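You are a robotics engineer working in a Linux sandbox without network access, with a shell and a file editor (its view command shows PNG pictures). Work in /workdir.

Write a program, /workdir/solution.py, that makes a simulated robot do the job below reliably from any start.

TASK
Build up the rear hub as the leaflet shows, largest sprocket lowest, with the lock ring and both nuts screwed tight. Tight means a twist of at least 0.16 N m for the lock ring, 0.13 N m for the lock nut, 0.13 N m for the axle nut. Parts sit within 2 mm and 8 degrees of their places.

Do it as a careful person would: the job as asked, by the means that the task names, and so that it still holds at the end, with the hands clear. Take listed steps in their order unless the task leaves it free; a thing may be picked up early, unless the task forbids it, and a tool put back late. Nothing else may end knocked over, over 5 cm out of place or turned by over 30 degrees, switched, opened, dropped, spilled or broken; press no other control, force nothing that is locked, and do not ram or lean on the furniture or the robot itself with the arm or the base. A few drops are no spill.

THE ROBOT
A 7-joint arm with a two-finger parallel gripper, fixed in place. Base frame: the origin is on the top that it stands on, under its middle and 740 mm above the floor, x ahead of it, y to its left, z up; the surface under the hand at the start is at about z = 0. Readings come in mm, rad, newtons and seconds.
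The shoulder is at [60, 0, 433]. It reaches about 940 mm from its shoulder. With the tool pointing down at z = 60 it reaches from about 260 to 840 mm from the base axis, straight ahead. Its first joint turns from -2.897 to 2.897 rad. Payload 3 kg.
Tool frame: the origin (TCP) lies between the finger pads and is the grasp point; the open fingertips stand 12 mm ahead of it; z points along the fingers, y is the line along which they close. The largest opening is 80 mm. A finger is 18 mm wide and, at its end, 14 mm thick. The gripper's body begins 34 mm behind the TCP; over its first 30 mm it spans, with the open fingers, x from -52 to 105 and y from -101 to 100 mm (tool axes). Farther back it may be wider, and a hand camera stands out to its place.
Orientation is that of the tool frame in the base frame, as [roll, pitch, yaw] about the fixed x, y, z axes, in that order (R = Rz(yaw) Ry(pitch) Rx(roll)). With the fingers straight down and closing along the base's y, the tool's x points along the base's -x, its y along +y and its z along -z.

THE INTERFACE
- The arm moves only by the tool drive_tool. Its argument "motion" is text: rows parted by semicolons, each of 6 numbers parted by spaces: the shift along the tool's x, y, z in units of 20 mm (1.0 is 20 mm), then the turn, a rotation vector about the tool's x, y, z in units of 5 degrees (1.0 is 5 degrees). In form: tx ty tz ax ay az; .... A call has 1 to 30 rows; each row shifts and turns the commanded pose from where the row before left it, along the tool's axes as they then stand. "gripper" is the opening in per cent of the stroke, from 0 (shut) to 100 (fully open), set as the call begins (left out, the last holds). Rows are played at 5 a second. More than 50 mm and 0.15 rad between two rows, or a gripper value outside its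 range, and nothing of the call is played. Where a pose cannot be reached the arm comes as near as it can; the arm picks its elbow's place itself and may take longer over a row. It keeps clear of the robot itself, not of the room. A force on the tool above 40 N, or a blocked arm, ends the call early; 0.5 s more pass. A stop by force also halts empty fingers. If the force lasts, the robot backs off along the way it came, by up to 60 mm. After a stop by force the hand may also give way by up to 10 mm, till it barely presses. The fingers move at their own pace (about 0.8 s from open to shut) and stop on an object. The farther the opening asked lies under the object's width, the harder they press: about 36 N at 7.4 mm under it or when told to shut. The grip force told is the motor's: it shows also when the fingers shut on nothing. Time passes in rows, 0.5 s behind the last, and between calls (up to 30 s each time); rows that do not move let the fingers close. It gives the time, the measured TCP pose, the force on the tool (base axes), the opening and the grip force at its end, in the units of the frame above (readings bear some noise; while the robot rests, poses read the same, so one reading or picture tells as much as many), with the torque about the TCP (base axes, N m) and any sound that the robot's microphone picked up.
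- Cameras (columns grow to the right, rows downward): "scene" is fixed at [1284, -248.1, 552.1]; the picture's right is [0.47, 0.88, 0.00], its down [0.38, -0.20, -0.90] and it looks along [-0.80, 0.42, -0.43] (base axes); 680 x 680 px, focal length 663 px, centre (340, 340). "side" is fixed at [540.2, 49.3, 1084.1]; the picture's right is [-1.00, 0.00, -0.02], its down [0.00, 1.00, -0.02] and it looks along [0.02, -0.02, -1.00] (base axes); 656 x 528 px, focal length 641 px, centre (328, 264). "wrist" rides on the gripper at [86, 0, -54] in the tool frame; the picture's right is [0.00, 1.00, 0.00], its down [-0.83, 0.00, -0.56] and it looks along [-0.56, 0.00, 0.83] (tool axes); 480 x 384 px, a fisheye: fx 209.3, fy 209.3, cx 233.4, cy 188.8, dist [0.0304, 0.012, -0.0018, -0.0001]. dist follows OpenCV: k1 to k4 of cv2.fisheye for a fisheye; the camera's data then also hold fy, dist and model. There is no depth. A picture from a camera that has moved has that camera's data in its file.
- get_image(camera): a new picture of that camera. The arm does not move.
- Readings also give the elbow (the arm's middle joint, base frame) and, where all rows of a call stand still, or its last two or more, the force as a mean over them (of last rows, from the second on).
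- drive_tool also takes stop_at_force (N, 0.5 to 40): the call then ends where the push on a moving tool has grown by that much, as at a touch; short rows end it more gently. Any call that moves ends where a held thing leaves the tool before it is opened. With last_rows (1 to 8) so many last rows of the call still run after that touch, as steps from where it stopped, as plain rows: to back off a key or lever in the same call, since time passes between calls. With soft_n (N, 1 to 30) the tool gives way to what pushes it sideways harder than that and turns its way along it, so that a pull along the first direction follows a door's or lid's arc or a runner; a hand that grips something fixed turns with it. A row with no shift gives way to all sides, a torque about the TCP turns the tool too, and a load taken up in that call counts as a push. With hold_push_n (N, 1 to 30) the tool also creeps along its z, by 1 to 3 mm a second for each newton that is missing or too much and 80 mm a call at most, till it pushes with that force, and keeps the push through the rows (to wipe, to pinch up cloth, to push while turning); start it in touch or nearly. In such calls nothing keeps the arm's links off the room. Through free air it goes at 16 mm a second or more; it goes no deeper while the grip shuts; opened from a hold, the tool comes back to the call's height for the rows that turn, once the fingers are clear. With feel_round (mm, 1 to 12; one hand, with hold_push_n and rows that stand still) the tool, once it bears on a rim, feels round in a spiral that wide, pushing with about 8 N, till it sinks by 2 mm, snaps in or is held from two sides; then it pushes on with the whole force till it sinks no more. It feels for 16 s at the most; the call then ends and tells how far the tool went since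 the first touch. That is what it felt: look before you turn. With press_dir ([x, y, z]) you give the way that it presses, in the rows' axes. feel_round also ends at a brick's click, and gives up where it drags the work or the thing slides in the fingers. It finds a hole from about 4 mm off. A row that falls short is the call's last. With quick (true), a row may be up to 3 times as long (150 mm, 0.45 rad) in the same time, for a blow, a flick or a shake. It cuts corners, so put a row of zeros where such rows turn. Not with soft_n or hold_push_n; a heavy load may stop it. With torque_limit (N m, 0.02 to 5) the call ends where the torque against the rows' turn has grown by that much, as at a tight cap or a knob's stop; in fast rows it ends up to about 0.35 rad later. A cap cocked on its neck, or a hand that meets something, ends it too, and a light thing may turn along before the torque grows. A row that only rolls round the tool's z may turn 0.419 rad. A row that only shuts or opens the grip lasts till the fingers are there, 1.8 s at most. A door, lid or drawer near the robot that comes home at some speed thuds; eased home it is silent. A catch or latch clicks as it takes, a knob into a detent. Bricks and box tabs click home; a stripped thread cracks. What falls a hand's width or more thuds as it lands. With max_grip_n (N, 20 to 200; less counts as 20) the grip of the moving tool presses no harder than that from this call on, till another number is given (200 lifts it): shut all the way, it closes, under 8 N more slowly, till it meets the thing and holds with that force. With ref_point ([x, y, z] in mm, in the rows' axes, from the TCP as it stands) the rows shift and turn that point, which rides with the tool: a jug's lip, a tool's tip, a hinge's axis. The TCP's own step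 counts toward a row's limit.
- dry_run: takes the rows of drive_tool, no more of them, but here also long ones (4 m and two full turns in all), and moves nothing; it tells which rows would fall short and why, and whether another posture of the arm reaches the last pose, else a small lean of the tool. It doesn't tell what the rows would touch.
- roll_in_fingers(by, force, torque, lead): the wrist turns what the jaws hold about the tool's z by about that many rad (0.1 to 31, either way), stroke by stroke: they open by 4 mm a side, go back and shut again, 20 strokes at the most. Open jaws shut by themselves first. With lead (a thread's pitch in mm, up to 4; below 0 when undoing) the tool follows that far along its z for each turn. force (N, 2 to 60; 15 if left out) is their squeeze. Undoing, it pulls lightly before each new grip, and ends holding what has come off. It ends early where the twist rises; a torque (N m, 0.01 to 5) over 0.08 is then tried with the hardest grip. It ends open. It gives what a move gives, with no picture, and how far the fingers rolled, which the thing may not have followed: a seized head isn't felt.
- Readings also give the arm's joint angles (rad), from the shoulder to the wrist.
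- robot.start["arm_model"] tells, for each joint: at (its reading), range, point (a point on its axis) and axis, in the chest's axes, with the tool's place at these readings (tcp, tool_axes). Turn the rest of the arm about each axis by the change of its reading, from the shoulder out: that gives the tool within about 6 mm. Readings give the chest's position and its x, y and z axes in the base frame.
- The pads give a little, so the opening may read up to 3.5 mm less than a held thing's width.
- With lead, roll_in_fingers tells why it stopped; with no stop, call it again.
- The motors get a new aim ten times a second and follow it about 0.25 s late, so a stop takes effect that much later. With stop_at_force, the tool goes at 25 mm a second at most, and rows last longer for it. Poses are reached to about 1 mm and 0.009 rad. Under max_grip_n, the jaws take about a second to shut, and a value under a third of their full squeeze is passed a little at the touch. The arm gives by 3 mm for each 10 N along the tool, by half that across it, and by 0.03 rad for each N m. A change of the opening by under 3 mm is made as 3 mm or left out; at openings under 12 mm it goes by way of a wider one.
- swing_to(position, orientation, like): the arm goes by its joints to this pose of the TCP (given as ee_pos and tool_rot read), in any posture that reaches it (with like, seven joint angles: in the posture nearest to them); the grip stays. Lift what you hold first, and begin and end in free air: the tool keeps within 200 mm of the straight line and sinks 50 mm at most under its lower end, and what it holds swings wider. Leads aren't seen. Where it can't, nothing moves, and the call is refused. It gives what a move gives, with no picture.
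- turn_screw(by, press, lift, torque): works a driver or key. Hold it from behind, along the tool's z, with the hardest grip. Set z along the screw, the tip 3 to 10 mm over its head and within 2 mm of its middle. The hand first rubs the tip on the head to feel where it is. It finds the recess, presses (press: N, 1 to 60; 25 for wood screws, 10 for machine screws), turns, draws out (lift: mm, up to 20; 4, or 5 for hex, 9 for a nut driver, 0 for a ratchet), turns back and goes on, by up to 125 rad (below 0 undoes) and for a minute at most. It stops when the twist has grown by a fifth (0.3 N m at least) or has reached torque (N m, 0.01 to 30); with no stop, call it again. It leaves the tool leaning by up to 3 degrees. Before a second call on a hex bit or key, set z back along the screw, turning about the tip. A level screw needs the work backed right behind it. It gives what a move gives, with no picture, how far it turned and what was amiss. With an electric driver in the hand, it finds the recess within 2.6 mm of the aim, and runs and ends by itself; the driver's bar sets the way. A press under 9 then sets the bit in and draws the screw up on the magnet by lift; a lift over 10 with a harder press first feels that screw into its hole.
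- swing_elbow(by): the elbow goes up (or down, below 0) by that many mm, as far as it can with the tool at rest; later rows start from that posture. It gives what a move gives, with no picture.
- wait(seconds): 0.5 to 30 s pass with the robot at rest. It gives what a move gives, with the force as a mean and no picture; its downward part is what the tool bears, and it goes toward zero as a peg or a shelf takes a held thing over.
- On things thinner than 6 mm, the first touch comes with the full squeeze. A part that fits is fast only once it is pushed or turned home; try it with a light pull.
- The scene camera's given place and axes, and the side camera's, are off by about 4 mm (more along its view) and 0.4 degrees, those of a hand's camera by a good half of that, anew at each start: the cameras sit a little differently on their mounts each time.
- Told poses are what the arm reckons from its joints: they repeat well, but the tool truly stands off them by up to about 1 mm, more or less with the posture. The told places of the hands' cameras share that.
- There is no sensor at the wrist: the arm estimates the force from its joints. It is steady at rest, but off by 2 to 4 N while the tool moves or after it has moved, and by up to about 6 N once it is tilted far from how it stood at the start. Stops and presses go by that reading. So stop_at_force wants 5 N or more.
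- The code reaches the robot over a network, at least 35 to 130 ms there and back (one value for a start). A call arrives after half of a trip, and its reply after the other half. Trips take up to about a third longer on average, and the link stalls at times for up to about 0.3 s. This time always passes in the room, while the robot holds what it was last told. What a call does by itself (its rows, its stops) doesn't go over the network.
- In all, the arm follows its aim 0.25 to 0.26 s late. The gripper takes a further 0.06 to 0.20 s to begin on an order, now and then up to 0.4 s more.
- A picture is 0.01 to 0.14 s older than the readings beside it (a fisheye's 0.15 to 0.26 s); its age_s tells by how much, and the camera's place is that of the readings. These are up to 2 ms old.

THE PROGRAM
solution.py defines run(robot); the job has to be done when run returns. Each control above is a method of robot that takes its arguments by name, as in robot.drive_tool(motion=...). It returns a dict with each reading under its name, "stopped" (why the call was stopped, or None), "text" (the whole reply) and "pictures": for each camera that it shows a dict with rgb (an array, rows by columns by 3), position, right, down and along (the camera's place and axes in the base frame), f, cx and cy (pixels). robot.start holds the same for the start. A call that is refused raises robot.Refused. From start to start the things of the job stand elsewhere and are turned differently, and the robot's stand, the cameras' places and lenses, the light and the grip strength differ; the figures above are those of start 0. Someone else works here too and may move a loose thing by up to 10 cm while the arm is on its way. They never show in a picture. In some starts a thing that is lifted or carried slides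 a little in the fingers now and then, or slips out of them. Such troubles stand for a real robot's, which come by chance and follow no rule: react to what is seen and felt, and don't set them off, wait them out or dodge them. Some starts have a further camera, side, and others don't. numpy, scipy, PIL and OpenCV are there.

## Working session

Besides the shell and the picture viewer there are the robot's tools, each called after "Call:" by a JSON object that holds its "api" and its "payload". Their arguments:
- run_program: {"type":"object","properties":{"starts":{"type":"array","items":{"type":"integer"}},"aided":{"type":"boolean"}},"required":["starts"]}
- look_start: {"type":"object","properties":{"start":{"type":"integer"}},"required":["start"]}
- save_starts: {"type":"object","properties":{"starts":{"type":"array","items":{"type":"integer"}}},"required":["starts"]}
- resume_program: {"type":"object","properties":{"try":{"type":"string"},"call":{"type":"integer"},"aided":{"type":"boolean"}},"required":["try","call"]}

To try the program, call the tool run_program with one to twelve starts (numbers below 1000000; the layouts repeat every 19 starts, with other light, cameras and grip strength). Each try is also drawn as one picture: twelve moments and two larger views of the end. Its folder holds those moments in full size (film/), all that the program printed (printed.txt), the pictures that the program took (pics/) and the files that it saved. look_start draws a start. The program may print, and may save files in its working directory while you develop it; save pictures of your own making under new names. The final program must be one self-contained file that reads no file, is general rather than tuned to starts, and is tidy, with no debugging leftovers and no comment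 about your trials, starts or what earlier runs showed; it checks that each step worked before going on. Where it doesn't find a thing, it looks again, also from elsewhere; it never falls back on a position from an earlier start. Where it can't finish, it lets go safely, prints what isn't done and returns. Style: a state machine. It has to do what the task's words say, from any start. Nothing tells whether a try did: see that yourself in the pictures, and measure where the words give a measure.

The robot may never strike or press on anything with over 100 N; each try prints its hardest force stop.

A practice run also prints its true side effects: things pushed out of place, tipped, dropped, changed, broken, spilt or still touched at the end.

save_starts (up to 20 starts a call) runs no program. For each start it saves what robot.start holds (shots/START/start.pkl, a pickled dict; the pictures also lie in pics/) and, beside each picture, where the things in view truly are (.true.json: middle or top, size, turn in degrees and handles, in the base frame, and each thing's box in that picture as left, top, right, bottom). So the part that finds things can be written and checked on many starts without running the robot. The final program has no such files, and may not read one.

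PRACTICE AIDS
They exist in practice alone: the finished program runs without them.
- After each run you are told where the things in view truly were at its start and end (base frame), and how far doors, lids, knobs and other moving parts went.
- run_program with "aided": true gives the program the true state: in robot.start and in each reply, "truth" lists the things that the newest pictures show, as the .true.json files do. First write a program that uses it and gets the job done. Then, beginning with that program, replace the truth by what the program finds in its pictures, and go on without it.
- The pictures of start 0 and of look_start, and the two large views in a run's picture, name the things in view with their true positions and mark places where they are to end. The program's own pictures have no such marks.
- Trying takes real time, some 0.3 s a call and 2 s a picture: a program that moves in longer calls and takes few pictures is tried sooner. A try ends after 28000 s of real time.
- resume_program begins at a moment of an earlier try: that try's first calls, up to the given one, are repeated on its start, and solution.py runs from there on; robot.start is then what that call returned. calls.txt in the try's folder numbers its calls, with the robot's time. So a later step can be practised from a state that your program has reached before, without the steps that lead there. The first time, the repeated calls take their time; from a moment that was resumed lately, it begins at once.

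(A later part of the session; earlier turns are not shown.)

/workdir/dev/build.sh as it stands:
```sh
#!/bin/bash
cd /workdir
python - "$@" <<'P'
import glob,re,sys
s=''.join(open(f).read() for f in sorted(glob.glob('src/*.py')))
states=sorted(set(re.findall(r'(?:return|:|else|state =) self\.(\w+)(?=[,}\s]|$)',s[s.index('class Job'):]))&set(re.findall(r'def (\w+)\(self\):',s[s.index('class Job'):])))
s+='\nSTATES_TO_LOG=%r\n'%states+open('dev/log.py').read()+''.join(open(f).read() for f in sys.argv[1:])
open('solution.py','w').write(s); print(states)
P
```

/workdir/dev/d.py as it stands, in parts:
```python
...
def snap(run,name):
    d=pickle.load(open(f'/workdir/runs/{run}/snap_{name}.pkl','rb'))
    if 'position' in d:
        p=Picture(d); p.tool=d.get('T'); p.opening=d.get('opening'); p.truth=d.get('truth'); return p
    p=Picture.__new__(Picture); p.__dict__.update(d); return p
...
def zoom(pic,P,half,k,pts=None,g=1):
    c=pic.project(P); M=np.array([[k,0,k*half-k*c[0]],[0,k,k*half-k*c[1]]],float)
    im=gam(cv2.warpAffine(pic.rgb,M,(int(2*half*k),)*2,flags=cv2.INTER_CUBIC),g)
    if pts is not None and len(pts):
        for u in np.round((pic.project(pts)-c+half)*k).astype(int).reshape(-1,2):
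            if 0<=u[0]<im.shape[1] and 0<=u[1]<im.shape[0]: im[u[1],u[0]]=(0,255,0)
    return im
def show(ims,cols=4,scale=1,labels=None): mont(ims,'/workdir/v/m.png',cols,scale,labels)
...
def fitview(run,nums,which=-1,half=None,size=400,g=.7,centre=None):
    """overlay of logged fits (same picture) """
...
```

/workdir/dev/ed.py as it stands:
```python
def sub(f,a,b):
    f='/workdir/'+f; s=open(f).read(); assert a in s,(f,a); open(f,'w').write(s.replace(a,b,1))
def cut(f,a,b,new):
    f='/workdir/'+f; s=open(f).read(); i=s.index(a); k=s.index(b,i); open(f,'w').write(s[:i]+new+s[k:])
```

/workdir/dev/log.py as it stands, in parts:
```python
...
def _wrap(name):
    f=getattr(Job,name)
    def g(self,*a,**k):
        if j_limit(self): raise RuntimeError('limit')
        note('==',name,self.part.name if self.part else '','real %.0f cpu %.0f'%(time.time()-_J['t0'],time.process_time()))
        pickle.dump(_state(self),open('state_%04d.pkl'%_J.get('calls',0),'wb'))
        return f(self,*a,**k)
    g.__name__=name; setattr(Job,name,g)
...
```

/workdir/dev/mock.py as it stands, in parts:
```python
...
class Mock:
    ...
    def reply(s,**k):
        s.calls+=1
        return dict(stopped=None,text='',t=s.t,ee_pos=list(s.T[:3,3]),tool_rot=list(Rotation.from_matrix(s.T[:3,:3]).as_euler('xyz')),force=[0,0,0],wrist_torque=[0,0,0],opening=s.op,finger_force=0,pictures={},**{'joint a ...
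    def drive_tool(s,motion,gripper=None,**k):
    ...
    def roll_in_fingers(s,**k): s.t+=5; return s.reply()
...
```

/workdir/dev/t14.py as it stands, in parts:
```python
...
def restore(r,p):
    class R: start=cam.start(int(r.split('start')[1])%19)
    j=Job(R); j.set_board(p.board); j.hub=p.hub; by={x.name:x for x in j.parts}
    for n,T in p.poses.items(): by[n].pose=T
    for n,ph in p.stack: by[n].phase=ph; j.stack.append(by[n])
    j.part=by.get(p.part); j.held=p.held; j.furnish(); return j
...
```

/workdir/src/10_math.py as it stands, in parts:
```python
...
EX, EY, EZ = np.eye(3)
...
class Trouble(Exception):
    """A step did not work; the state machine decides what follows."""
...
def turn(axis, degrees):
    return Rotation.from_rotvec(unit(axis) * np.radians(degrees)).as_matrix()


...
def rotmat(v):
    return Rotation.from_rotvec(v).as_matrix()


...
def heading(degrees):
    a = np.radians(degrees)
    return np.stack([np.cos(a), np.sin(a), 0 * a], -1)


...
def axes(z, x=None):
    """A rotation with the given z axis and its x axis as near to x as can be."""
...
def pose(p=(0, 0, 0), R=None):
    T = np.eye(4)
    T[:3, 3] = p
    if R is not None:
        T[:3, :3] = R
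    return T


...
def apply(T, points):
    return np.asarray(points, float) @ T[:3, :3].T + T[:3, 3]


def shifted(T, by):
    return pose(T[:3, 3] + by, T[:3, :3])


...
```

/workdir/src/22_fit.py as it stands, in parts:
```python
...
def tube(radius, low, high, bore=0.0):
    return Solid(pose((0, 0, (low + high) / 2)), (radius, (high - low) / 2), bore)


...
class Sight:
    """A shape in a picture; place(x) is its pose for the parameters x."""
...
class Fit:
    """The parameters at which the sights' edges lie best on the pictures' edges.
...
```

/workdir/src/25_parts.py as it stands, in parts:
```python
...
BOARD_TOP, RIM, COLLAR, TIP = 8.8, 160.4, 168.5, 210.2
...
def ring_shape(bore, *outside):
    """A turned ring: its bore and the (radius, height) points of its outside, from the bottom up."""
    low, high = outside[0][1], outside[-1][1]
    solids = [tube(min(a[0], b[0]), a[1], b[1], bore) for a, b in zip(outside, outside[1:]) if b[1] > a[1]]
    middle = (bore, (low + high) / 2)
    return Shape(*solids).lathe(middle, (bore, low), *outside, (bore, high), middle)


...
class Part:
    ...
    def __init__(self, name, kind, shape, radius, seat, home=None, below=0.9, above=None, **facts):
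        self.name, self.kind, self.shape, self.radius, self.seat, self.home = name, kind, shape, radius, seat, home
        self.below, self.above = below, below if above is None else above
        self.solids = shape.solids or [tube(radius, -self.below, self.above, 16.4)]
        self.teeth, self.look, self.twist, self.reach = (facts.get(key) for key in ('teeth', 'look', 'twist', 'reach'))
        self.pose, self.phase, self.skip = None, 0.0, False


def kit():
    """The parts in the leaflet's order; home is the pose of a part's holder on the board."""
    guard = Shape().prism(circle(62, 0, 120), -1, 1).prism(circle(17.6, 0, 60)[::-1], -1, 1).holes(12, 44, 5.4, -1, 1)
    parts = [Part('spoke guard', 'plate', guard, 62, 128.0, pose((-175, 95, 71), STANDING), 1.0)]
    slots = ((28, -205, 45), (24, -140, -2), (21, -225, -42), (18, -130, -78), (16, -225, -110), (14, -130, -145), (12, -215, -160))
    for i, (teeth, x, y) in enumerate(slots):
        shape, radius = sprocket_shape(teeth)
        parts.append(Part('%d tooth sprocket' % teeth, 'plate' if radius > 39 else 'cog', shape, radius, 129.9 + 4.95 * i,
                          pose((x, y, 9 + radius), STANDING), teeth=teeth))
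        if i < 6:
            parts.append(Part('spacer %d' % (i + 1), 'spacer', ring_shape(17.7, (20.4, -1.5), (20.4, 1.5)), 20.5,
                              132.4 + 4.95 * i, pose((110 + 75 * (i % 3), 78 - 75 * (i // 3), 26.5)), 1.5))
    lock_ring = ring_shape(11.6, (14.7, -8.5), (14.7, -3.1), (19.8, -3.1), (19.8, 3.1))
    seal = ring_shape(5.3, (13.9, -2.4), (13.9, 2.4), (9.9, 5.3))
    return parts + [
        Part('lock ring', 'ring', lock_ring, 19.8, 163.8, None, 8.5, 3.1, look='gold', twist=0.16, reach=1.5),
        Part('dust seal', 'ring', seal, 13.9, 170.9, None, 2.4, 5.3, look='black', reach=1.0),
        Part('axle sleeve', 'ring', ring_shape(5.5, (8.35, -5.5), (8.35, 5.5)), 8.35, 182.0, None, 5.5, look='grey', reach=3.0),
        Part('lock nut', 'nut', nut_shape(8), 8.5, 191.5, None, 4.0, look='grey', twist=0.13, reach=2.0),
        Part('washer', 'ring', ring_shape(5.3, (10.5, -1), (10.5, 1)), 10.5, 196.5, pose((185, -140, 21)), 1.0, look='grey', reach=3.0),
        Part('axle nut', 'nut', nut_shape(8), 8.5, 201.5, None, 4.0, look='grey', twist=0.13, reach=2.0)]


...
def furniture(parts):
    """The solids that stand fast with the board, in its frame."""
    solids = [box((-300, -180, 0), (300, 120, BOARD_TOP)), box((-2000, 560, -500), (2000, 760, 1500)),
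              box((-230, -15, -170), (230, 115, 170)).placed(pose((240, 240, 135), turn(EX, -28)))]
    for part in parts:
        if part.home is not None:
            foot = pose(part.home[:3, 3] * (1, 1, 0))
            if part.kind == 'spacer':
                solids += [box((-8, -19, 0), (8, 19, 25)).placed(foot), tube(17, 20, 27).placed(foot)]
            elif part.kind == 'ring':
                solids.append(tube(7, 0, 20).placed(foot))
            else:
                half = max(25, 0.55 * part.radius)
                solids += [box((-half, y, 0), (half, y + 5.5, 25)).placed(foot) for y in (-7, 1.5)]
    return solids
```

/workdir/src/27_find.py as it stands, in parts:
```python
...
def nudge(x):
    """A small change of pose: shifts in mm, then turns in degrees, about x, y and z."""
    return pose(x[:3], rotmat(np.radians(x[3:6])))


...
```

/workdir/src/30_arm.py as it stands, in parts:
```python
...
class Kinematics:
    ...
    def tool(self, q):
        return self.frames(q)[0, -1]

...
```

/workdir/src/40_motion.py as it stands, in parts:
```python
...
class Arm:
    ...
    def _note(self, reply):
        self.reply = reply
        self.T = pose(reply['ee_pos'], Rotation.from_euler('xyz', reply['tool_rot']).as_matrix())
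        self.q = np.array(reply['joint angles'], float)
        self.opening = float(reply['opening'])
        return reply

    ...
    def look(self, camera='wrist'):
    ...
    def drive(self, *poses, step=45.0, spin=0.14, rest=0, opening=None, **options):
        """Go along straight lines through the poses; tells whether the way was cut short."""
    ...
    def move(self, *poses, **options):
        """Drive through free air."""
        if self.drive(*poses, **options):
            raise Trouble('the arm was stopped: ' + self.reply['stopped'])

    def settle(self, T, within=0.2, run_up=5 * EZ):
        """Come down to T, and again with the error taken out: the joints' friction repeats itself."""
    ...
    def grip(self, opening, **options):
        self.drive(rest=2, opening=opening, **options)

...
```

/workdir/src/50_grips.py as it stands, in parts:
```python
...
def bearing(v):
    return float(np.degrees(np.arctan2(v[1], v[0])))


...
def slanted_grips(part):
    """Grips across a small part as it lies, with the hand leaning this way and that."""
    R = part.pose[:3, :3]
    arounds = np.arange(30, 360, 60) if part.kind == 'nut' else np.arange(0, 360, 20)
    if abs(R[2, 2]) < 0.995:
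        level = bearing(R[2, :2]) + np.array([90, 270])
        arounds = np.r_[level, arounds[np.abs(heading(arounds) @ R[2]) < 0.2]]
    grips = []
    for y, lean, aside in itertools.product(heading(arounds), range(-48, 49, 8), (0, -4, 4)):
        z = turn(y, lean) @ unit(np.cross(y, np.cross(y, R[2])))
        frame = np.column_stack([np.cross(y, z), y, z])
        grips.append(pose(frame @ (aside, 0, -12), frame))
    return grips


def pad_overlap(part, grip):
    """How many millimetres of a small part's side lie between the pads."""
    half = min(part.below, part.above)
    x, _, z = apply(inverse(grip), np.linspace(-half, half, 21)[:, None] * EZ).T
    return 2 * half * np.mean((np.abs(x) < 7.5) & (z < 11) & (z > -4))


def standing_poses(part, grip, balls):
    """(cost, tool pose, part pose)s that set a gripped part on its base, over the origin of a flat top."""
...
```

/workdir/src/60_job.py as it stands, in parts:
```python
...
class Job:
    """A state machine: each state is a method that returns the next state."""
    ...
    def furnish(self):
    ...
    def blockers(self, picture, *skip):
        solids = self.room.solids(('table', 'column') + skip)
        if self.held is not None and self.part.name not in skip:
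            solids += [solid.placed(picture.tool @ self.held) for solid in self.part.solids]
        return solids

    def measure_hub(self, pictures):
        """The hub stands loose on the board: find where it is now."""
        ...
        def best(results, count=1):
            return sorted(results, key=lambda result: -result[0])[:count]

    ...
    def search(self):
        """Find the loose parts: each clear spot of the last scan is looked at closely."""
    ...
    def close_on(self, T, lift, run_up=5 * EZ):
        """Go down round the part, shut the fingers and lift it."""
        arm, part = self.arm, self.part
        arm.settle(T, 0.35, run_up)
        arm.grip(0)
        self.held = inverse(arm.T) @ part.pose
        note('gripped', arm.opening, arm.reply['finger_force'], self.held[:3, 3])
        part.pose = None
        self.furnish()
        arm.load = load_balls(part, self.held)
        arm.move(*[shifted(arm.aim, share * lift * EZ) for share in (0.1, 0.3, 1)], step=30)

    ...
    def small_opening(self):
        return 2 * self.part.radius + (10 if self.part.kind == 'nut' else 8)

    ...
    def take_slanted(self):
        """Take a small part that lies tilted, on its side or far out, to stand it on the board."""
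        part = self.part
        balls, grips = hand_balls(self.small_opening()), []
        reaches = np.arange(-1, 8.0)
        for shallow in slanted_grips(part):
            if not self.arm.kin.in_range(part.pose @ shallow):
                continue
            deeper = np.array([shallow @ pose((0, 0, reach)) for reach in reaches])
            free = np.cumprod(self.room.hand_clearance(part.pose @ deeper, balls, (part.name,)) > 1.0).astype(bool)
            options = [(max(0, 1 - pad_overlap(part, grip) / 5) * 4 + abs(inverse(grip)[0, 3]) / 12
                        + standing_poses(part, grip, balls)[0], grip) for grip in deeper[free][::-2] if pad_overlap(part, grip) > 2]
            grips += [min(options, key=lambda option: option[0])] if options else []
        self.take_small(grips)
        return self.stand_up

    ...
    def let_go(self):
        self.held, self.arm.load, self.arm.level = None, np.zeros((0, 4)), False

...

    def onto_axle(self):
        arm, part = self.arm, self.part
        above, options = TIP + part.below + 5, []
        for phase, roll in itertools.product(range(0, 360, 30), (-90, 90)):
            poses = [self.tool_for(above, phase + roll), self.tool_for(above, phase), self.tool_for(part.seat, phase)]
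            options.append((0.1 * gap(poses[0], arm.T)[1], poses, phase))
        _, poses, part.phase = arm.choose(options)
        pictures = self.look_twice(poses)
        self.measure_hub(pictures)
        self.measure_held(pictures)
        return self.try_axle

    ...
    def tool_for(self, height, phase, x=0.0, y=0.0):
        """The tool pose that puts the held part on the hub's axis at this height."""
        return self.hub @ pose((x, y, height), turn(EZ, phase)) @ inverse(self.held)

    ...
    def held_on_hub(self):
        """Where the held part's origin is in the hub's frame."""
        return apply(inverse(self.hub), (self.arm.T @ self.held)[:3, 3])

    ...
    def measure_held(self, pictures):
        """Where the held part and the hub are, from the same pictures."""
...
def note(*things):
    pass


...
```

```bash
cd /workdir && cat > dev/lg2.sh <<'E'
#!/bin/bash
grep -v "flat x\|other x\|settle\|pic \|== search\|next_part\|== fetch\|as much as was asked\|roll_in_fingers\|^  File\|^    " runs/$1/log.txt | sed 's/  */ /g; s/\[ /[/g; s/err\[[^]]*\] //; s/ real .*//; s/ t: .*ee_pos: / /; s/| tool_rot.*mean force:/F/; s/| opening.*fingers rolled/ rolled/; s/\[.chest axes.*//; s/the twist at the wrist rose to the torque asked for/TORQUE/' | awk -v p="$2" '$0~p{f=1} f' | cut -c1-${4:-200} | head -${3:-40}
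E
chmod +x dev/lg2.sh; dev/lg2.sh 016_start32 "c195 rolled" 30; echo; for i in 37 24 21; do dev/lg2.sh 016_start$i "take_upright lock ring" 80 | grep "rolled\|pushed\|gripped\|held x\|set down\|Trouble\|stopped\|== take"; echo; done
```

```text
 535.4 c195 rolled [286.4, -463.4, 201.2] F [-0.32, -0.62, -0.43] | wrist_torque: [0.01, 0.02, -0.13]  rolled', 'force', 'joint angles', 'mean force', 'opening', 'pictures', 'stopped', 'strokes', 't',
 576.0 c197 rolled [285.9, -463.0, 200.4] F [-0.19, -0.63, -0.44] | wrist_torque: [-0.14, 0.04, -0.11]  rolled', 'force', 'joint angles', 'mean force', 'opening', 'pictures', 'stopped', 'strokes', 't'
 578.0 c201 == take_upright washer
 589.3 c210 washer x[0.25 -0.68 -2.06 0. 0. 0. ] score 0.59 sup 96 #58
 593.1 c213 gripped 21.40 44.60 [0.05 0.51 9. ] 
 594.5 c214 == onto_axle washer
 601.1 c220 hub x[0.16 0.21 1.2 -0.75] score 0.63 sup 499 #59
 601.1 c220 held x[1.94 0.92 0.46 0.11 2.02 0. ] score 0.54 sup 146 #60
 601.1 c220 == try_axle washer
 604.7 c223 pushed True [0.15 -0.39 211.66] entry 211.20 seat 196.50 [-0.1, -0.2, 0.3] 21.40 
 607.2 c227 == take_upright axle nut
 615.5 c235 axle nut x[-0.16 -0.02 -0.01 -0. -0. 0.02] score 0.77 sup 131 #61
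 619.4 c238 gripped 16.30 44.50 [-0.25 -0.07 9.67] 
 620.8 c239 == onto_axle axle nut
 628.7 c246 hub x[-0.06 -0.19 0.08 0.33] score 0.63 sup 517 #62
 628.7 c246 held x[0.58 0.4 0.02 -0.76 0.36 0. ] score 0.68 sup 133 #63
 628.7 c246 == try_axle axle nut
 635.4 c251 pushed True [0.14 0.71 213.37] entry 214.20 seat 201.50 [-1.7, -0.3, -0.1] 16.30 
 655.2 c253 rolled [285.5, -462.5, 222.2] F [0.17, -0.74, -0.22] | wrist_torque: [0.02, 0.1, -0.15]  rolled', 'force', 'joint angles', 'mean force', 'opening', 'pictures', 'stopped', 'strokes', 't', '
 692.0 c255 rolled [286.0, -463.1, 221.0] F [-0.5, -0.77, -0.31] | wrist_torque: [0.0, -0.04, -0.07]  rolled', 'force', 'joint angles', 'mean force', 'opening', 'pictures', 'stopped', 'strokes', 't', 
 760.6 c257 rolled [286.0, -462.1, 218.1] F [0.13, 0.44, -1.42] | wrist_torque: [-0.04, 0.08, -0.09]  rolled', 'force', 'joint angles', 'mean force', 'opening', 'pictures', 'stopped', 'strokes', 't', 
 827.5 c259 rolled [286.0, -462.8, 216.0] F [-0.26, -0.57, -0.93] | wrist_torque: [-0.07, -0.01, -0.25]  rolled', 'force', 'joint angles', 'mean force', 'opening', 'pictures', 'stopped', 'strokes', 't

 139.3 c68 == take_upright lock ring
 164.6 c79 gripped 39.50 21.90 [0.35 0.08 10.71] 
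 175.7 c87 held x[0.98 1.41 0.85 0.17 -0.1 0. ] score 0.66 sup 353 #45
 184.1 c93 pushed True [0.85 0.06 169.13] entry 168.90 seat 163.80 [0.2, -2.0, 1.4] 39.50 
 213.8 c95 rolled [520.2, 74.9, 177.2] F [1.66, -0.24, 1.75] | wrist_torque: [0.06, 0.48, -0.19]  rolled', 'force', 'joint angles', 'mean force', 'opening', 'pictures', 'stopped', 'strokes', 't', 'tex
 252.4 c97 rolled [520.1, 74.4, 176.8] F [-0.62, 0.22, 0.62] | wrist_torque: [-0.22, 0.13, -0.12]  rolled', 'force', 'joint angles', 'mean force', 'opening', 'pictures', 'stopped', 'strokes', 't', 'te
 278.2 c99 rolled [520.2, 74.5, 177.2] F [0.45, -0.46, 0.72] | wrist_torque: [0.09, 0.3, -0.07]  rolled', 'force', 'joint angles', 'mean force', 'opening', 'pictures', 'stopped', 'strokes', 't', 'text
 280.7 c103 == take_upright dust seal
 295.7 c115 gripped 22.80 21.90 [-0.2 0.11 10.93] 
 304.2 c123 held x[0.81 -0.69 -0.23 0.44 -0.94 -0. ] score 0.40 sup 112 #48
 312.6 c129 pushed True [-0.08 0.05 211.72] entry 212.60 seat 170.90 [1.7, -0.9, 1.7] 22.80 
 315.2 c133 == take_upright axle sleeve
 331.6 c145 gripped 15.70 22.10 [0.21 -0.07 9.05] 
 340.1 c152 held x[0.75 -1.24 -0.67 -2.17 0.98 -0. ] score 0.53 sup 86 #51
 352.6 c158 pushed True [1.62 0.08 180.73] entry 215.70 seat 182.00 [0.1, -0.2, 2.0] 15.70 
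 355.1 c162 == take_upright lock nut
 355.1 c162 == take_slanted lock nut
<run_path>.Trouble: out of reach

 114.6 c54 == take_upright lock ring
 114.6 c54 == take_slanted lock ring
 144.2 c66 gripped 40.00 23.10 [-0.21 -0.15 7.86] 
 154.9 c73 set down False [0.04 -0.49 -0.57] 
 162.2 c80 == take_upright lock ring
 175.2 c88 gripped 39.60 22.90 [0.18 -0.05 10.54] 
 185.9 c96 held x[1.33 0.24 0.37 -0.56 0.01 0. ] score 0.62 sup 349 #40
 191.5 c100 pushed True [-0.09 0.49 168.16] entry 168.90 seat 163.80 [-1.3, -1.0, 2.6] 39.60 
 221.4 c102 rolled [286.6, -462.6, 177.3] F [-0.76, -1.47, 1.88] | wrist_torque: [0.07, -0.07, -0.04]  rolled', 'force', 'joint angles', 'mean force', 'opening', 'pictures', 'stopped', 'strokes', 't',
 262.0 c104 rolled [286.2, -462.9, 176.8] F [-1.38, -0.95, 2.59] | wrist_torque: [-0.11, -0.18, -0.08]  rolled', 'force', 'joint angles', 'mean force', 'opening', 'pictures', 'stopped', 'strokes', 't'
 278.5 c106 rolled [286.1, -463.4, 176.9] F [-1.57, -3.29, 1.45] | wrist_torque: [-0.02, -0.15, 0.0]  rolled', 'force', 'joint angles', 'mean force', 'opening', 'pictures', 'stopped', 'strokes', 't', 
 281.1 c110 == take_upright dust seal
 295.8 c122 gripped 22.80 22.30 [-0.13 -0.08 11.21] 
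 305.3 c130 held x[2.39 -1.7 -0.36 3.34 -0.37 -0. ] score 0.32 sup 92 #43
 312.3 c135 pushed True [0.24 -0.23 211.23] entry 212.60 seat 170.90 [-3.6, -0.4, 2.2] 22.60 
 314.6 c139 == take_upright axle sleeve
 329.1 c152 gripped 16.20 22.80 [0.07 -0.23 8.85] 
 336.8 c159 held x[2.69 1.44 -1.65 2.29 -0.35 -0. ] score 0.48 sup 98 #46
 341.1 c162 pushed True [-0.15 -0.37 213.77] entry 215.70 seat 182.00 [-1.1, -0.2, 3.5] 16.20 
 387.6 c185 == take_upright lock nut
 387.6 c185 == take_slanted lock nut
<run_path>.Trouble: out of reach

 132.0 c58 == take_upright lock ring
 159.9 c72 gripped 39.30 33.80 [-0.29 0.1 10.16] 
 167.2 c79 held x[1.39 -0.74 0.28 0.49 0.14 -0. ] score 0.69 sup 384 #45
 175.4 c85 pushed True [-0.29 0.58 167.75] entry 168.90 seat 163.80 [-1.2, 1.1, 0.2] 39.30 
 206.1 c87 rolled [520.0, 74.9, 177.8] F [0.14, -0.67, -0.66] | wrist_torque: [-0.01, 0.0, 0.07]  rolled', 'force', 'joint angles', 'mean force', 'opening', 'pictures', 'stopped', 'strokes', 't', 'tex
 246.6 c89 rolled [519.5, 74.7, 177.3] F [-0.48, 1.26, 0.22] | wrist_torque: [-0.05, 0.06, -0.01]  rolled', 'force', 'joint angles', 'mean force', 'opening', 'pictures', 'stopped', 'strokes', 't', 'te
 271.9 c91 rolled [519.8, 74.7, 176.9] F [0.24, 0.45, -0.32] | wrist_torque: [-0.18, 0.04, -0.1]  rolled', 'force', 'joint angles', 'mean force', 'opening', 'pictures', 'stopped', 'strokes', 't', 'tex
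 274.4 c95 == take_upright dust seal
 274.4 c95 == take_slanted dust seal
 289.2 c106 gripped 21.60 33.10 [3.92 -0.31 7.63] 
 294.9 c110 set down False [-0.17 -0.03 -0.46] 
 300.9 c116 == take_upright dust seal
 317.6 c127 gripped 21.60 33.80 [-0.28 -0.59 10.95] 
 325.7 c134 held x[3.19 -0.95 0.48 1.31 -1.48 -0. ] score 0.32 sup 84 #51
 333.6 c140 pushed True [0.05 0.01 212.09] entry 212.60 seat 170.90 [0.1, 0.7, 0.6] 21.40 
 335.9 c144 == take_upright axle sleeve
 348.4 c154 gripped 16.00 33.90 [0.12 -0.21 9.19] 
 355.3 c160 held x[-0.86 -1.13 0.68 0.29 1.88 0. ] score 0.58 sup 118 #54
 361.7 c165 pushed True [-0.56 -0.19 214.52] entry 215.70 seat 182.00 [-0.6, 0.4, 1.1] 16.00 
 364.0 c169 == take_upright lock nut
 376.0 c180 gripped 16.40 34.00 [0.02 0.21 10.11] 
 383.5 c187 held x[-1.78 -0.68 -0.64 -0.21 -0.1 -0. ] score 0.52 sup 98 #57
 391.5 c193 pushed True [0.11 0.32 213.89] entry 214.20 seat 191.50 [0.1, 0.2, 1.9] 16.40 
 412.4 c195 rolled [524.0, 72.0, 226.4] F [0.84, 0.51, 0.53] | wrist_torque: [-0.2, 0.13, 0.01]  rolled', 'force', 'joint angles', 'mean force', 'opening', 'pictures', 'stopped', 'strokes', 't', 'text
 414.6 c197 rolled [524.0, 71.9, 226.4] F [0.81, 0.5, 0.52] | wrist_torque: [-0.21, 0.13, 0.0]  rolled', 'force', 'joint angles', 'mean force', 'opening', 'pictures', 'stopped', 'strokes', 't', 'text'
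 416.8 c199 rolled [524.0, 71.9, 226.4] F [0.81, 0.49, 0.54] | wrist_torque: [-0.2, 0.13, 0.0]  rolled', 'force', 'joint angles', 'mean force', 'opening', 'pictures', 'stopped', 'strokes', 't', 'text'
 418.9 c201 rolled [524.0, 71.9, 226.4] F [0.81, 0.46, 0.55] | wrist_torque: [-0.2, 0.13, 0.01]  rolled', 'force', 'joint angles', 'mean force', 'opening', 'pictures', 'stopped', 'strokes', 't', 'text
 421.1 c203 rolled [524.0, 71.9, 226.4] F [0.84, 0.47, 0.55] | wrist_torque: [-0.2, 0.12, 0.0]  rolled', 'force', 'joint angles', 'mean force', 'opening', 'pictures', 'stopped', 'strokes', 't', 'text'
 423.3 c205 rolled [524.0, 71.9, 226.4] F [0.86, 0.45, 0.54] | wrist_torque: [-0.19, 0.13, 0.0]  rolled', 'force', 'joint angles', 'mean force', 'opening', 'pictures', 'stopped', 'strokes', 't', 'text
 425.5 c207 rolled [524.0, 71.9, 226.4] F [0.84, 0.43, 0.52] | wrist_torque: [-0.19, 0.14, -0.01]  rolled', 'force', 'joint angles', 'mean force', 'opening', 'pictures', 'stopped', 'strokes', 't', 'te
 427.8 c209 rolled [524.0, 72.0, 226.4] F [0.86, 0.46, 0.49] | wrist_torque: [-0.2, 0.15, 0.01]  rolled', 'force', 'joint angles', 'mean force', 'opening', 'pictures', 'stopped', 'strokes', 't', 'text
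 430.2 c213 == take_upright washer
 442.9 c224 gripped 21.40 33.90 [-0.17 -0.14 9.35] 
 449.4 c230 held x[1.06 -1.83 0.36 1.99 1.2 -0. ] score 0.54 sup 147 #60
 457.1 c236 pushed True [0.15 0.85 213.19] entry 211.20 seat 196.50 [-1.1, 0.7, 0.7] 21.40 
 459.4 c240 == take_upright axle nut
<run_path>.Trouble: out of reach
```

```bash
cd /workdir && cat > dev/t25.py <<'E'
exec(open('/workdir/dev/t14.py').read().split("if __name__")[0])
import re
ims=[];lab=[]
for r in ('016_start32','016_start37','016_start24','016_start21'):
    L=open(f'/workdir/runs/{r}/log.txt').read().split('\n'); last=None
    for l in L:
        m=re.search(r'pic (\d+) wrist',l)
        if m: last=int(m.group(1))
        m=re.search(r'held x\[([^\]]*)\].*#(\d+)',l)
        if m:
            p=snap(r,last); x=np.array(m.group(1).split(),float); h=p.held@nudge(x)
            print(r[9:],p.part[:9],'tool xyz',h[:3,3],'was',p.held[:3,3],'tilt',np.degrees(h[:2,2]))
            if r[9:] in('32','21'): ims.append(fitview(r,[int(m.group(2))],-1,48,240)); lab.append(p.part)
show(ims,6,1,lab)
E
python dev/t25.py
```

```text
32 lock ring tool xyz [ 1.    0.74 10.3 ] was [-0.23  0.12 10.5 ] tilt [-0.42 -0.25]
32 dust seal tool xyz [-0.83 -0.05 11.2 ] was [-0.15  0.06 10.74] tilt [0.1  2.16]
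32 axle slee tool xyz [-1.51  0.87  9.78] was [ 0.17 -0.29  9.57] tilt [-0.13 -0.01]
32 lock nut tool xyz [-0.98  0.76  9.95] was [0.1  0.17 9.66] tilt [-0.74  0.21]
32 washer tool xyz [2.19 0.69 8.54] was [0.05 0.51 9.  ] tilt [1.81 1.02]
32 axle nut tool xyz [-0.2   0.63  9.65] was [-0.25 -0.07  9.67] tilt [0.65 0.78]
37 lock ring tool xyz [1.97 0.66 9.86] was [ 0.35  0.08 10.71] tilt [-0.02 -0.09]
37 dust seal tool xyz [-1.07  0.71 11.16] was [-0.2   0.11 10.93] tilt [-0.06 -0.82]
37 axle slee tool xyz [-1.03  0.68  9.72] was [ 0.21 -0.07  9.05] tilt [2.28 0.89]
24 lock ring tool xyz [-0.69 -1.08 10.17] was [ 0.18 -0.05 10.54] tilt [-0.2   0.31]
24 dust seal tool xyz [-2.88 -1.1  11.57] was [-0.13 -0.08 11.21] tilt [-0.46 -3.23]
24 axle slee tool xyz [-2.85 -1.11 10.49] was [ 0.07 -0.23  8.85] tilt [ 2.04 -1.46]
21 lock ring tool xyz [-1.63  0.94  9.89] was [-0.29  0.1  10.16] tilt [-0.78 -0.33]
21 dust seal tool xyz [-2.69  1.69 10.45] was [-0.28 -0.59 10.95] tilt [-0.22 -2.31]
21 axle slee tool xyz [-0.42  1.1   8.5 ] was [ 0.12 -0.21  9.19] tilt [ 2.01 -0.3 ]
21 lock nut tool xyz [-1.76  0.89 10.74] was [ 0.02  0.21 10.11] tilt [ 0.13 -0.23]
21 washer tool xyz [1.66 0.91 8.99] was [-0.17 -0.14  9.35] tilt [2.04 1.03]
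```

View /workdir/v/m.png

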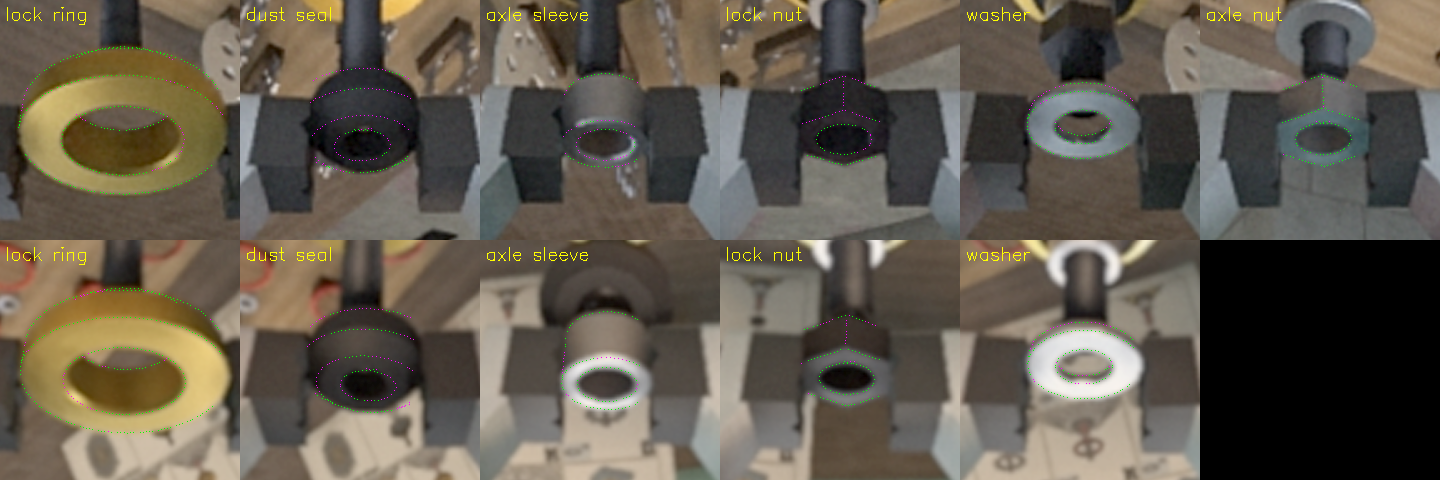

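```bash
cd /workdir && for i in 32 37 24 21; do grep " rolled t" runs/016_start$i/log.txt | sed 's/ rolled t.*ee_pos: \[[^,]*,[^,]*,/ z/; s/| tool_rot.*opening:/op/; s/| finger_force.*fingers rolled://; s/\[.chest axes.*//; s/the twist at the wrist rose to the torque asked for/TORQUE/' | cut -c1-230 | head -$([ $i = 32 ] && echo 12 || echo 5); echo; done; cat > dev/t26.py <<'E'
exec(open('/workdir/dev/t14.py').read().split("if __name__")[0])
import re
r=sys.argv[1]; ims=[];lab=[]; on=False
for l in open(f'/workdir/runs/{r}/log.txt'):
    if '== ' in l: on='try_axle' in l and any(k in l for k in sys.argv[2:])
    m=re.search(r'pic (\d+) wrist',l)
    if m and on:
        p=snap(r,m.group(1)); z=170 if 'ring' in p.part else 200
        ims.append(zoom(p,apply(p.hub,(0,0,z)),50,2,None,.6)); lab.append(m.group(1))
show(ims,7,1,lab)
E
python dev/t26.py 016_start32 ring nut washer
```

```text
 179.7 c74 z 177.4] op 60.5  7.994 | strokes: 4 [ -1.43   1.14 167.27] 
 221.4 c76 z 176.7] op 60.5  7.994 | strokes: 4 [ -0.62  -0.16 166.56] 
 248.4 c78 z 176.8] op 60.5  2.409 | strokes: 3 | stopped: TORQUE [  1.44   0.38 166.69] 
 435.7 c191 z 205.6] op 26.7  7.994 | strokes: 4 [ -1.39   0.88 195.38] 
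 465.0 c193 z 204.8] op 27.6  7.994 | strokes: 4 [ -0.     0.82 194.55] 
 535.4 c195 z 201.2] op 26.7  19.199 | strokes: 7 [ -0.     1.91 190.95] 
 576.0 c197 z 200.4] op 27.5  2.356 | strokes: 5 | stopped: TORQUE [ -0.84   1.75 190.18] 
 655.2 c253 z 222.2] op 27.4  7.994 | strokes: 3 [  0.76   1.7  212.47] 
 692.0 c255 z 221.0] op 26.4  7.994 | strokes: 4 [ -0.64   1.23 211.26] 
 760.6 c257 z 218.1] op 26.4  11.868 | strokes: 7 [  0.9    1.11 208.38] 
 827.5 c259 z 216.0] op 26.5  14.067 | strokes: 7 | stopped: TORQUE [ -0.48   0.83 206.26] 

 213.8 c95 z 177.2] op 60.5  7.994 | strokes: 4 [  1.96   1.19 167.13] 
 252.4 c97 z 176.8] op 60.5  7.994 | strokes: 4 [ -0.82   0.71 166.71] 
 278.2 c99 z 177.2] op 60.5  2.688 | strokes: 4 | stopped: TORQUE [ -1.5   -0.93 167.12] 

 221.4 c102 z 177.3] op 60.5  7.994 | strokes: 4 [  1.17  -0.   166.95] 
 262.0 c104 z 176.8] op 60.5  7.994 | strokes: 5 [ -0.41   0.3  166.45] 
 278.5 c106 z 176.9] op 60.5  2.251 | strokes: 3 | stopped: TORQUE [  1.2    0.65 166.55] 

 206.1 c87 z 177.8] op 60.5  7.994 | strokes: 4 [  1.12  -2.02 167.75] 
 246.6 c89 z 177.3] op 60.5  7.994 | strokes: 4 [  0.49   0.22 167.25] 
 271.9 c91 z 176.9] op 60.5  2.688 | strokes: 4 | stopped: TORQUE [  0.18   0.72 166.85] 
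 412.4 c195 z 226.4] op 0.0  3.84 | strokes: 2 | stopped: the grip shut on nothing [  4.05  -1.86 215.59] 
 414.6 c197 z 226.4] op 0.0  0.0 | strokes: 0 | stopped: the jaws are shut, and hold nothing [  4.05  -1.96 215.59] 
```

View /workdir/v/m.png

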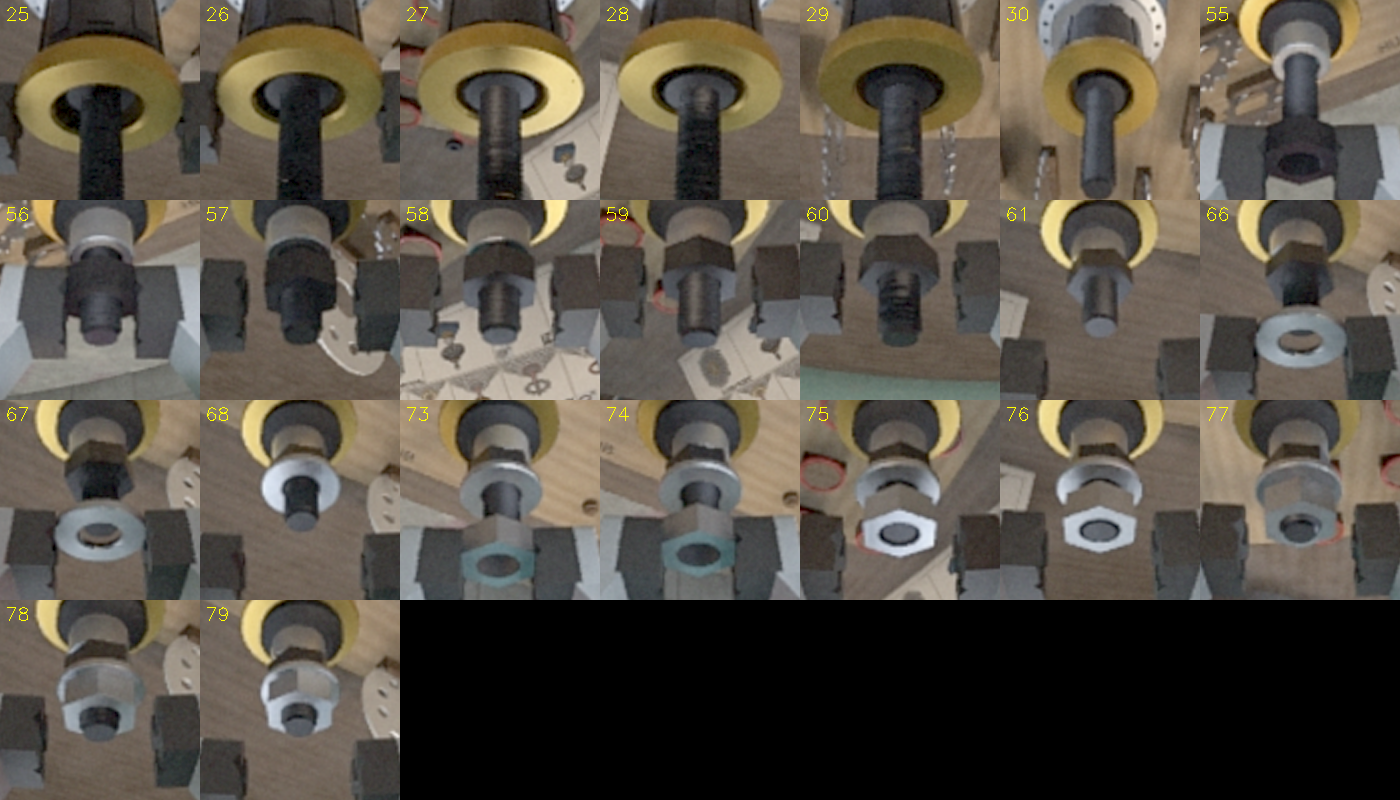

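```bash
cd /workdir && cat > dev/t27.py <<'E'
exec(open('/workdir/dev/t14.py').read().split("if __name__")[0])
def height(r,n,name=None,zs=None):
    p=snap(r,n); j=restore(r,p); part=j.part if name is None else [x for x in j.parts if x.name==name][0]; j.held=None
    part.pose=None; j.room.things[part.name]=[]
    j.measure_hub([p]); best=None
    for z in zs or np.arange(part.seat-1,part.seat+14,2.5):
      for a in ((0,20,40) if part.kind=='nut' else (0,)):
        T=j.hub@pose((0,0,z),turn(EZ,a))
        f=Fit([Sight(p,part.shape,lambda x:T@nudge(x),j.blockers(p,part.name))],(.1,.1,1.2,.5,.5,8),search=400)
        if best is None or f.score>best[0]: best=(f.score,z+f.x[2],(a+f.x[5]+bearing(j.hub[:3,0]))%60,j.hub[2,3],bearing(j.hub[:3,0]),p.tool[2,3])
    return best
if __name__=='__main__':
  for n in (26,27,28,29,30,56,57,58,59,60,61,68,74,75,76,77,78,79):
    print(n,snap('016_start32',n).part,'score %.2f z %.2f spin %.0f hubz %.2f hubyaw %.1f tcp %.1f'%height('016_start32',n))
E
python dev/t27.py
```

```text
26 lock ring score 0.74 z 167.54 spin 15 hubz -0.24 hubyaw 135.0 tcp 178.7
27 lock ring score 0.76 z 166.16 spin 15 hubz 0.09 hubyaw 134.9 tcp 177.6
28 lock ring score 0.78 z 164.99 spin 15 hubz -0.03 hubyaw 135.0 tcp 177.2
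29 lock ring score 0.59 z 164.43 spin 15 hubz 0.21 hubyaw 134.9 tcp 177.3
30 lock ring score 0.68 z 164.15 spin 15 hubz -0.02 hubyaw 134.9 tcp 232.5
56 lock nut score 0.29 z 194.08 spin 10 hubz 0.63 hubyaw 135.1 tcp 207.6
57 lock nut score 0.48 z 195.70 spin 38 hubz 0.25 hubyaw 135.0 tcp 205.7
58 lock nut score 0.52 z 194.43 spin 57 hubz 0.30 hubyaw 134.9 tcp 204.9
59 lock nut score 0.60 z 191.36 spin 36 hubz 0.58 hubyaw 134.9 tcp 201.8
60 lock nut score 0.58 z 191.01 spin 32 hubz 0.27 hubyaw 135.0 tcp 200.6
61 lock nut score 0.56 z 190.96 spin 33 hubz 0.36 hubyaw 135.0 tcp 232.7
68 washer score 0.40 z 196.64 spin 15 hubz 0.20 hubyaw 134.8 tcp 233.3
74 axle nut score 0.62 z 213.33 spin 17 hubz 0.13 hubyaw 134.9 tcp 223.2
75 axle nut score 0.74 z 207.04 spin 36 hubz 0.29 hubyaw 134.8 tcp 222.4
76 axle nut score 0.73 z 205.44 spin 58 hubz 0.49 hubyaw 134.9 tcp 221.3
77 axle nut score 0.56 z 203.67 spin 9 hubz 0.31 hubyaw 134.8 tcp 218.5
78 axle nut score 0.73 z 201.48 spin 18 hubz 0.43 hubyaw 134.8 tcp 216.7
79 axle nut score 0.71 z 201.55 spin 19 hubz 0.22 hubyaw 134.8 tcp 232.5
```

```bash
cd /workdir && python - <<'E'
exec(open('dev/ed.py').read())
sub('src/25_parts.py',"19.8, 163.8, None","19.8, 164.2, None")
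sub('src/25_parts.py',"8.5, 191.5, None","8.5, 191.4, None")
sub('src/25_parts.py',"ring_shape(5.3, (10.5, -1), (10.5, 1)), 10.5, 196.5, pose((185, -140, 21))","ring_shape(5.4, (10.9, -1), (10.9, 1)), 10.9, 196.5, pose((185, -140, 19.5))")
sub('src/25_parts.py',"tube(7, 0, 20)","tube(7, 0, 18.5)")
sub('src/50_grips.py',"    arounds = np.arange(30, 360, 60) if part.kind == 'nut' else np.arange(0, 360, 20)\n","    arounds = np.arange(0, 360, 10 if part.kind == 'nut' else 20)\n")
sub('src/50_grips.py',"np.abs(heading(arounds) @ R[2]) < 0.2]]","np.abs(heading(arounds) @ R[2]) < 0.15]]")
sub('src/50_grips.py',"def pad_overlap",'''def off_flats(part, grip):
    """How far a nut is gripped from across its flats (0) towards across its corners (1)."""
    return abs(bearing(grip[:3, 1]) % 60 - 30) / 30 if part.kind == 'nut' else 0.0


def pad_overlap''')
sub('src/60_job.py',"+ standing_poses(part, grip, balls)[0], grip) for","+ off_flats(part, grip) / 2 + standing_poses(part, grip, balls)[0], grip) for")
sub('src/60_job.py',"        arm.grip(0)\n        self.held = inverse","        arm.grip(2 * part.radius - 2.2 if part.soft else 0)\n        self.held = inverse")
sub('src/25_parts.py',"look='black', reach=1.0","look='black', reach=1.0, soft=True")
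sub('src/25_parts.py',"self.teeth, self.look, self.twist, self.reach = (facts.get(key) for key in ('teeth', 'look', 'twist', 'reach'))","self.teeth, self.look, self.twist, self.reach, self.soft = map(facts.get, ('teeth', 'look', 'twist', 'reach', 'soft'))")
sub('src/60_job.py',"        self.measure_held(pictures)\n        return self.try_axle","        self.measure_small(pictures[-1])\n        return self.try_axle")
sub('src/60_job.py',"    def onto_axle(self):",'''    def measure_small(self, picture):
        """Where a small part sits in the fingers; its size is left free, so that it tells nothing of the depth."""
        part, held = self.part, self.held

        def place(x):
            return pose(held[:3, 3] + x[:3], rotmat(np.radians(x[3:6])) @ held[:3, :3])

        sight = Sight(picture, part.shape, lambda x: picture.tool @ place(x) @ np.diag([1 + x[6]] * 3 + [1]), self.blockers(picture, part.name))
        fit = Fit([sight], (0.7, 1.2, 0.9, 1, 2, 4 if part.kind == 'nut' else 0.01, 0.03), search=3000)
        note('held', fit, place(fit.x)[:3, 3])
        if fit.score < 0.25:
            raise Trouble('the %s is not in the hand' % part.name)
        self.held = place(fit.x * (1, 1, 1, 0, 0, 1, 0))

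    def onto_axle(self):''')
E
cat > dev/x4.py <<'E'
_old_kit=kit
def kit():
    parts=_old_kit()
    for p in parts[:14]: p.skip=True
    return parts
def _short(r): return ' | '.join(l for l in r['text'].split('\n') if not l.startswith(('t:','tool_rot','force','joint','elbow','chest','finger_f','mean')))
def try_axle(self):
    arm, part = self.arm, self.part
    entry = (RIM if part.name == 'lock ring' else TIP) + part.below
    low=max(part.seat-1,entry-7)
    if part.name!='lock ring':
      for off in ((2,0),(0,-1.5),(-2.2,1.5)):
        arm.settle(self.tool_for(entry + 2, part.phase,*off))
        note('before',off,self.held_on_hub())
        r=arm._note(arm.robot.drive_tool(motion='0 0 0 0 0 0; 0 0 0 0 0 0',hold_push_n=6,feel_round=4)); arm.aim=arm.T
        note('FEEL',self.held_on_hub(),'entry',entry,_short(r))
        arm.move(shifted(arm.aim,(entry+5-self.held_on_hub()[2])*EZ),step=6)
        p=arm.look(); self.measure_hub([p]); self.measure_small(p)
    arm.settle(self.tool_for(entry + 2, part.phase))
    stopped = arm.drive(shifted(arm.aim, (part.seat - 1 - entry - 2) * EZ), step=1.5, stop_at_force=6)
    note('pushed', stopped, self.held_on_hub(), 'entry', entry, 'seat', part.seat, arm.reply['force'], arm.opening)
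    if self.held_on_hub()[2]>entry-3 and part.name!='lock ring':
        r=arm._note(arm.robot.drive_tool(motion='0 0 0 0 0 0; 0 0 0 0 0 0',hold_push_n=6,feel_round=4)); arm.aim=arm.T
        note('FEEL',self.held_on_hub(),'entry',entry,_short(r))
    arm.look()
    if part.twist:
        for i in range(6):
            r = arm._note(arm.robot.roll_in_fingers(by=25, force=15, torque=0.2, lead=1.0)); arm.aim = arm.T
            note('ROLL',_short(r))
            if 'twist' in r['text'] or 'nothing' in r['text']: break
        arm.look()
        for tq in (0.3,0.45,0.7,1.2):
            r = arm._note(arm.robot.roll_in_fingers(by=0.6, force=40, torque=tq, lead=1.0)); arm.aim = arm.T
            note('ROLL',tq,_short(r)); p=arm.look()
            try: self.held,h=None,self.held; self.measure_hub([p]); note('hubyaw',bearing(self.hub[:3,0])); self.held=h
            except Trouble: note('hub lost'); self.held=h
            if 'twist' not in r['text']: break
    arm.grip(self.small_opening())
    self.let_go()
    arm.move(self.hub @ pose((0, 0, TIP + 22), self.hub[:3, :3].T @ arm.aim[:3, :3]), rest=1)
    arm.look()
    self.stack.append(part)
    self.furnish()
    return self.next_part
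Job.try_axle=try_axle; _wrap('try_axle')
_next=Job.next_part
Job.next_part=lambda self: None if len(self.stack)>=5 else _next(self)
E
dev/build.sh dev/x4.py >/dev/null
```

```text
(no output)
```

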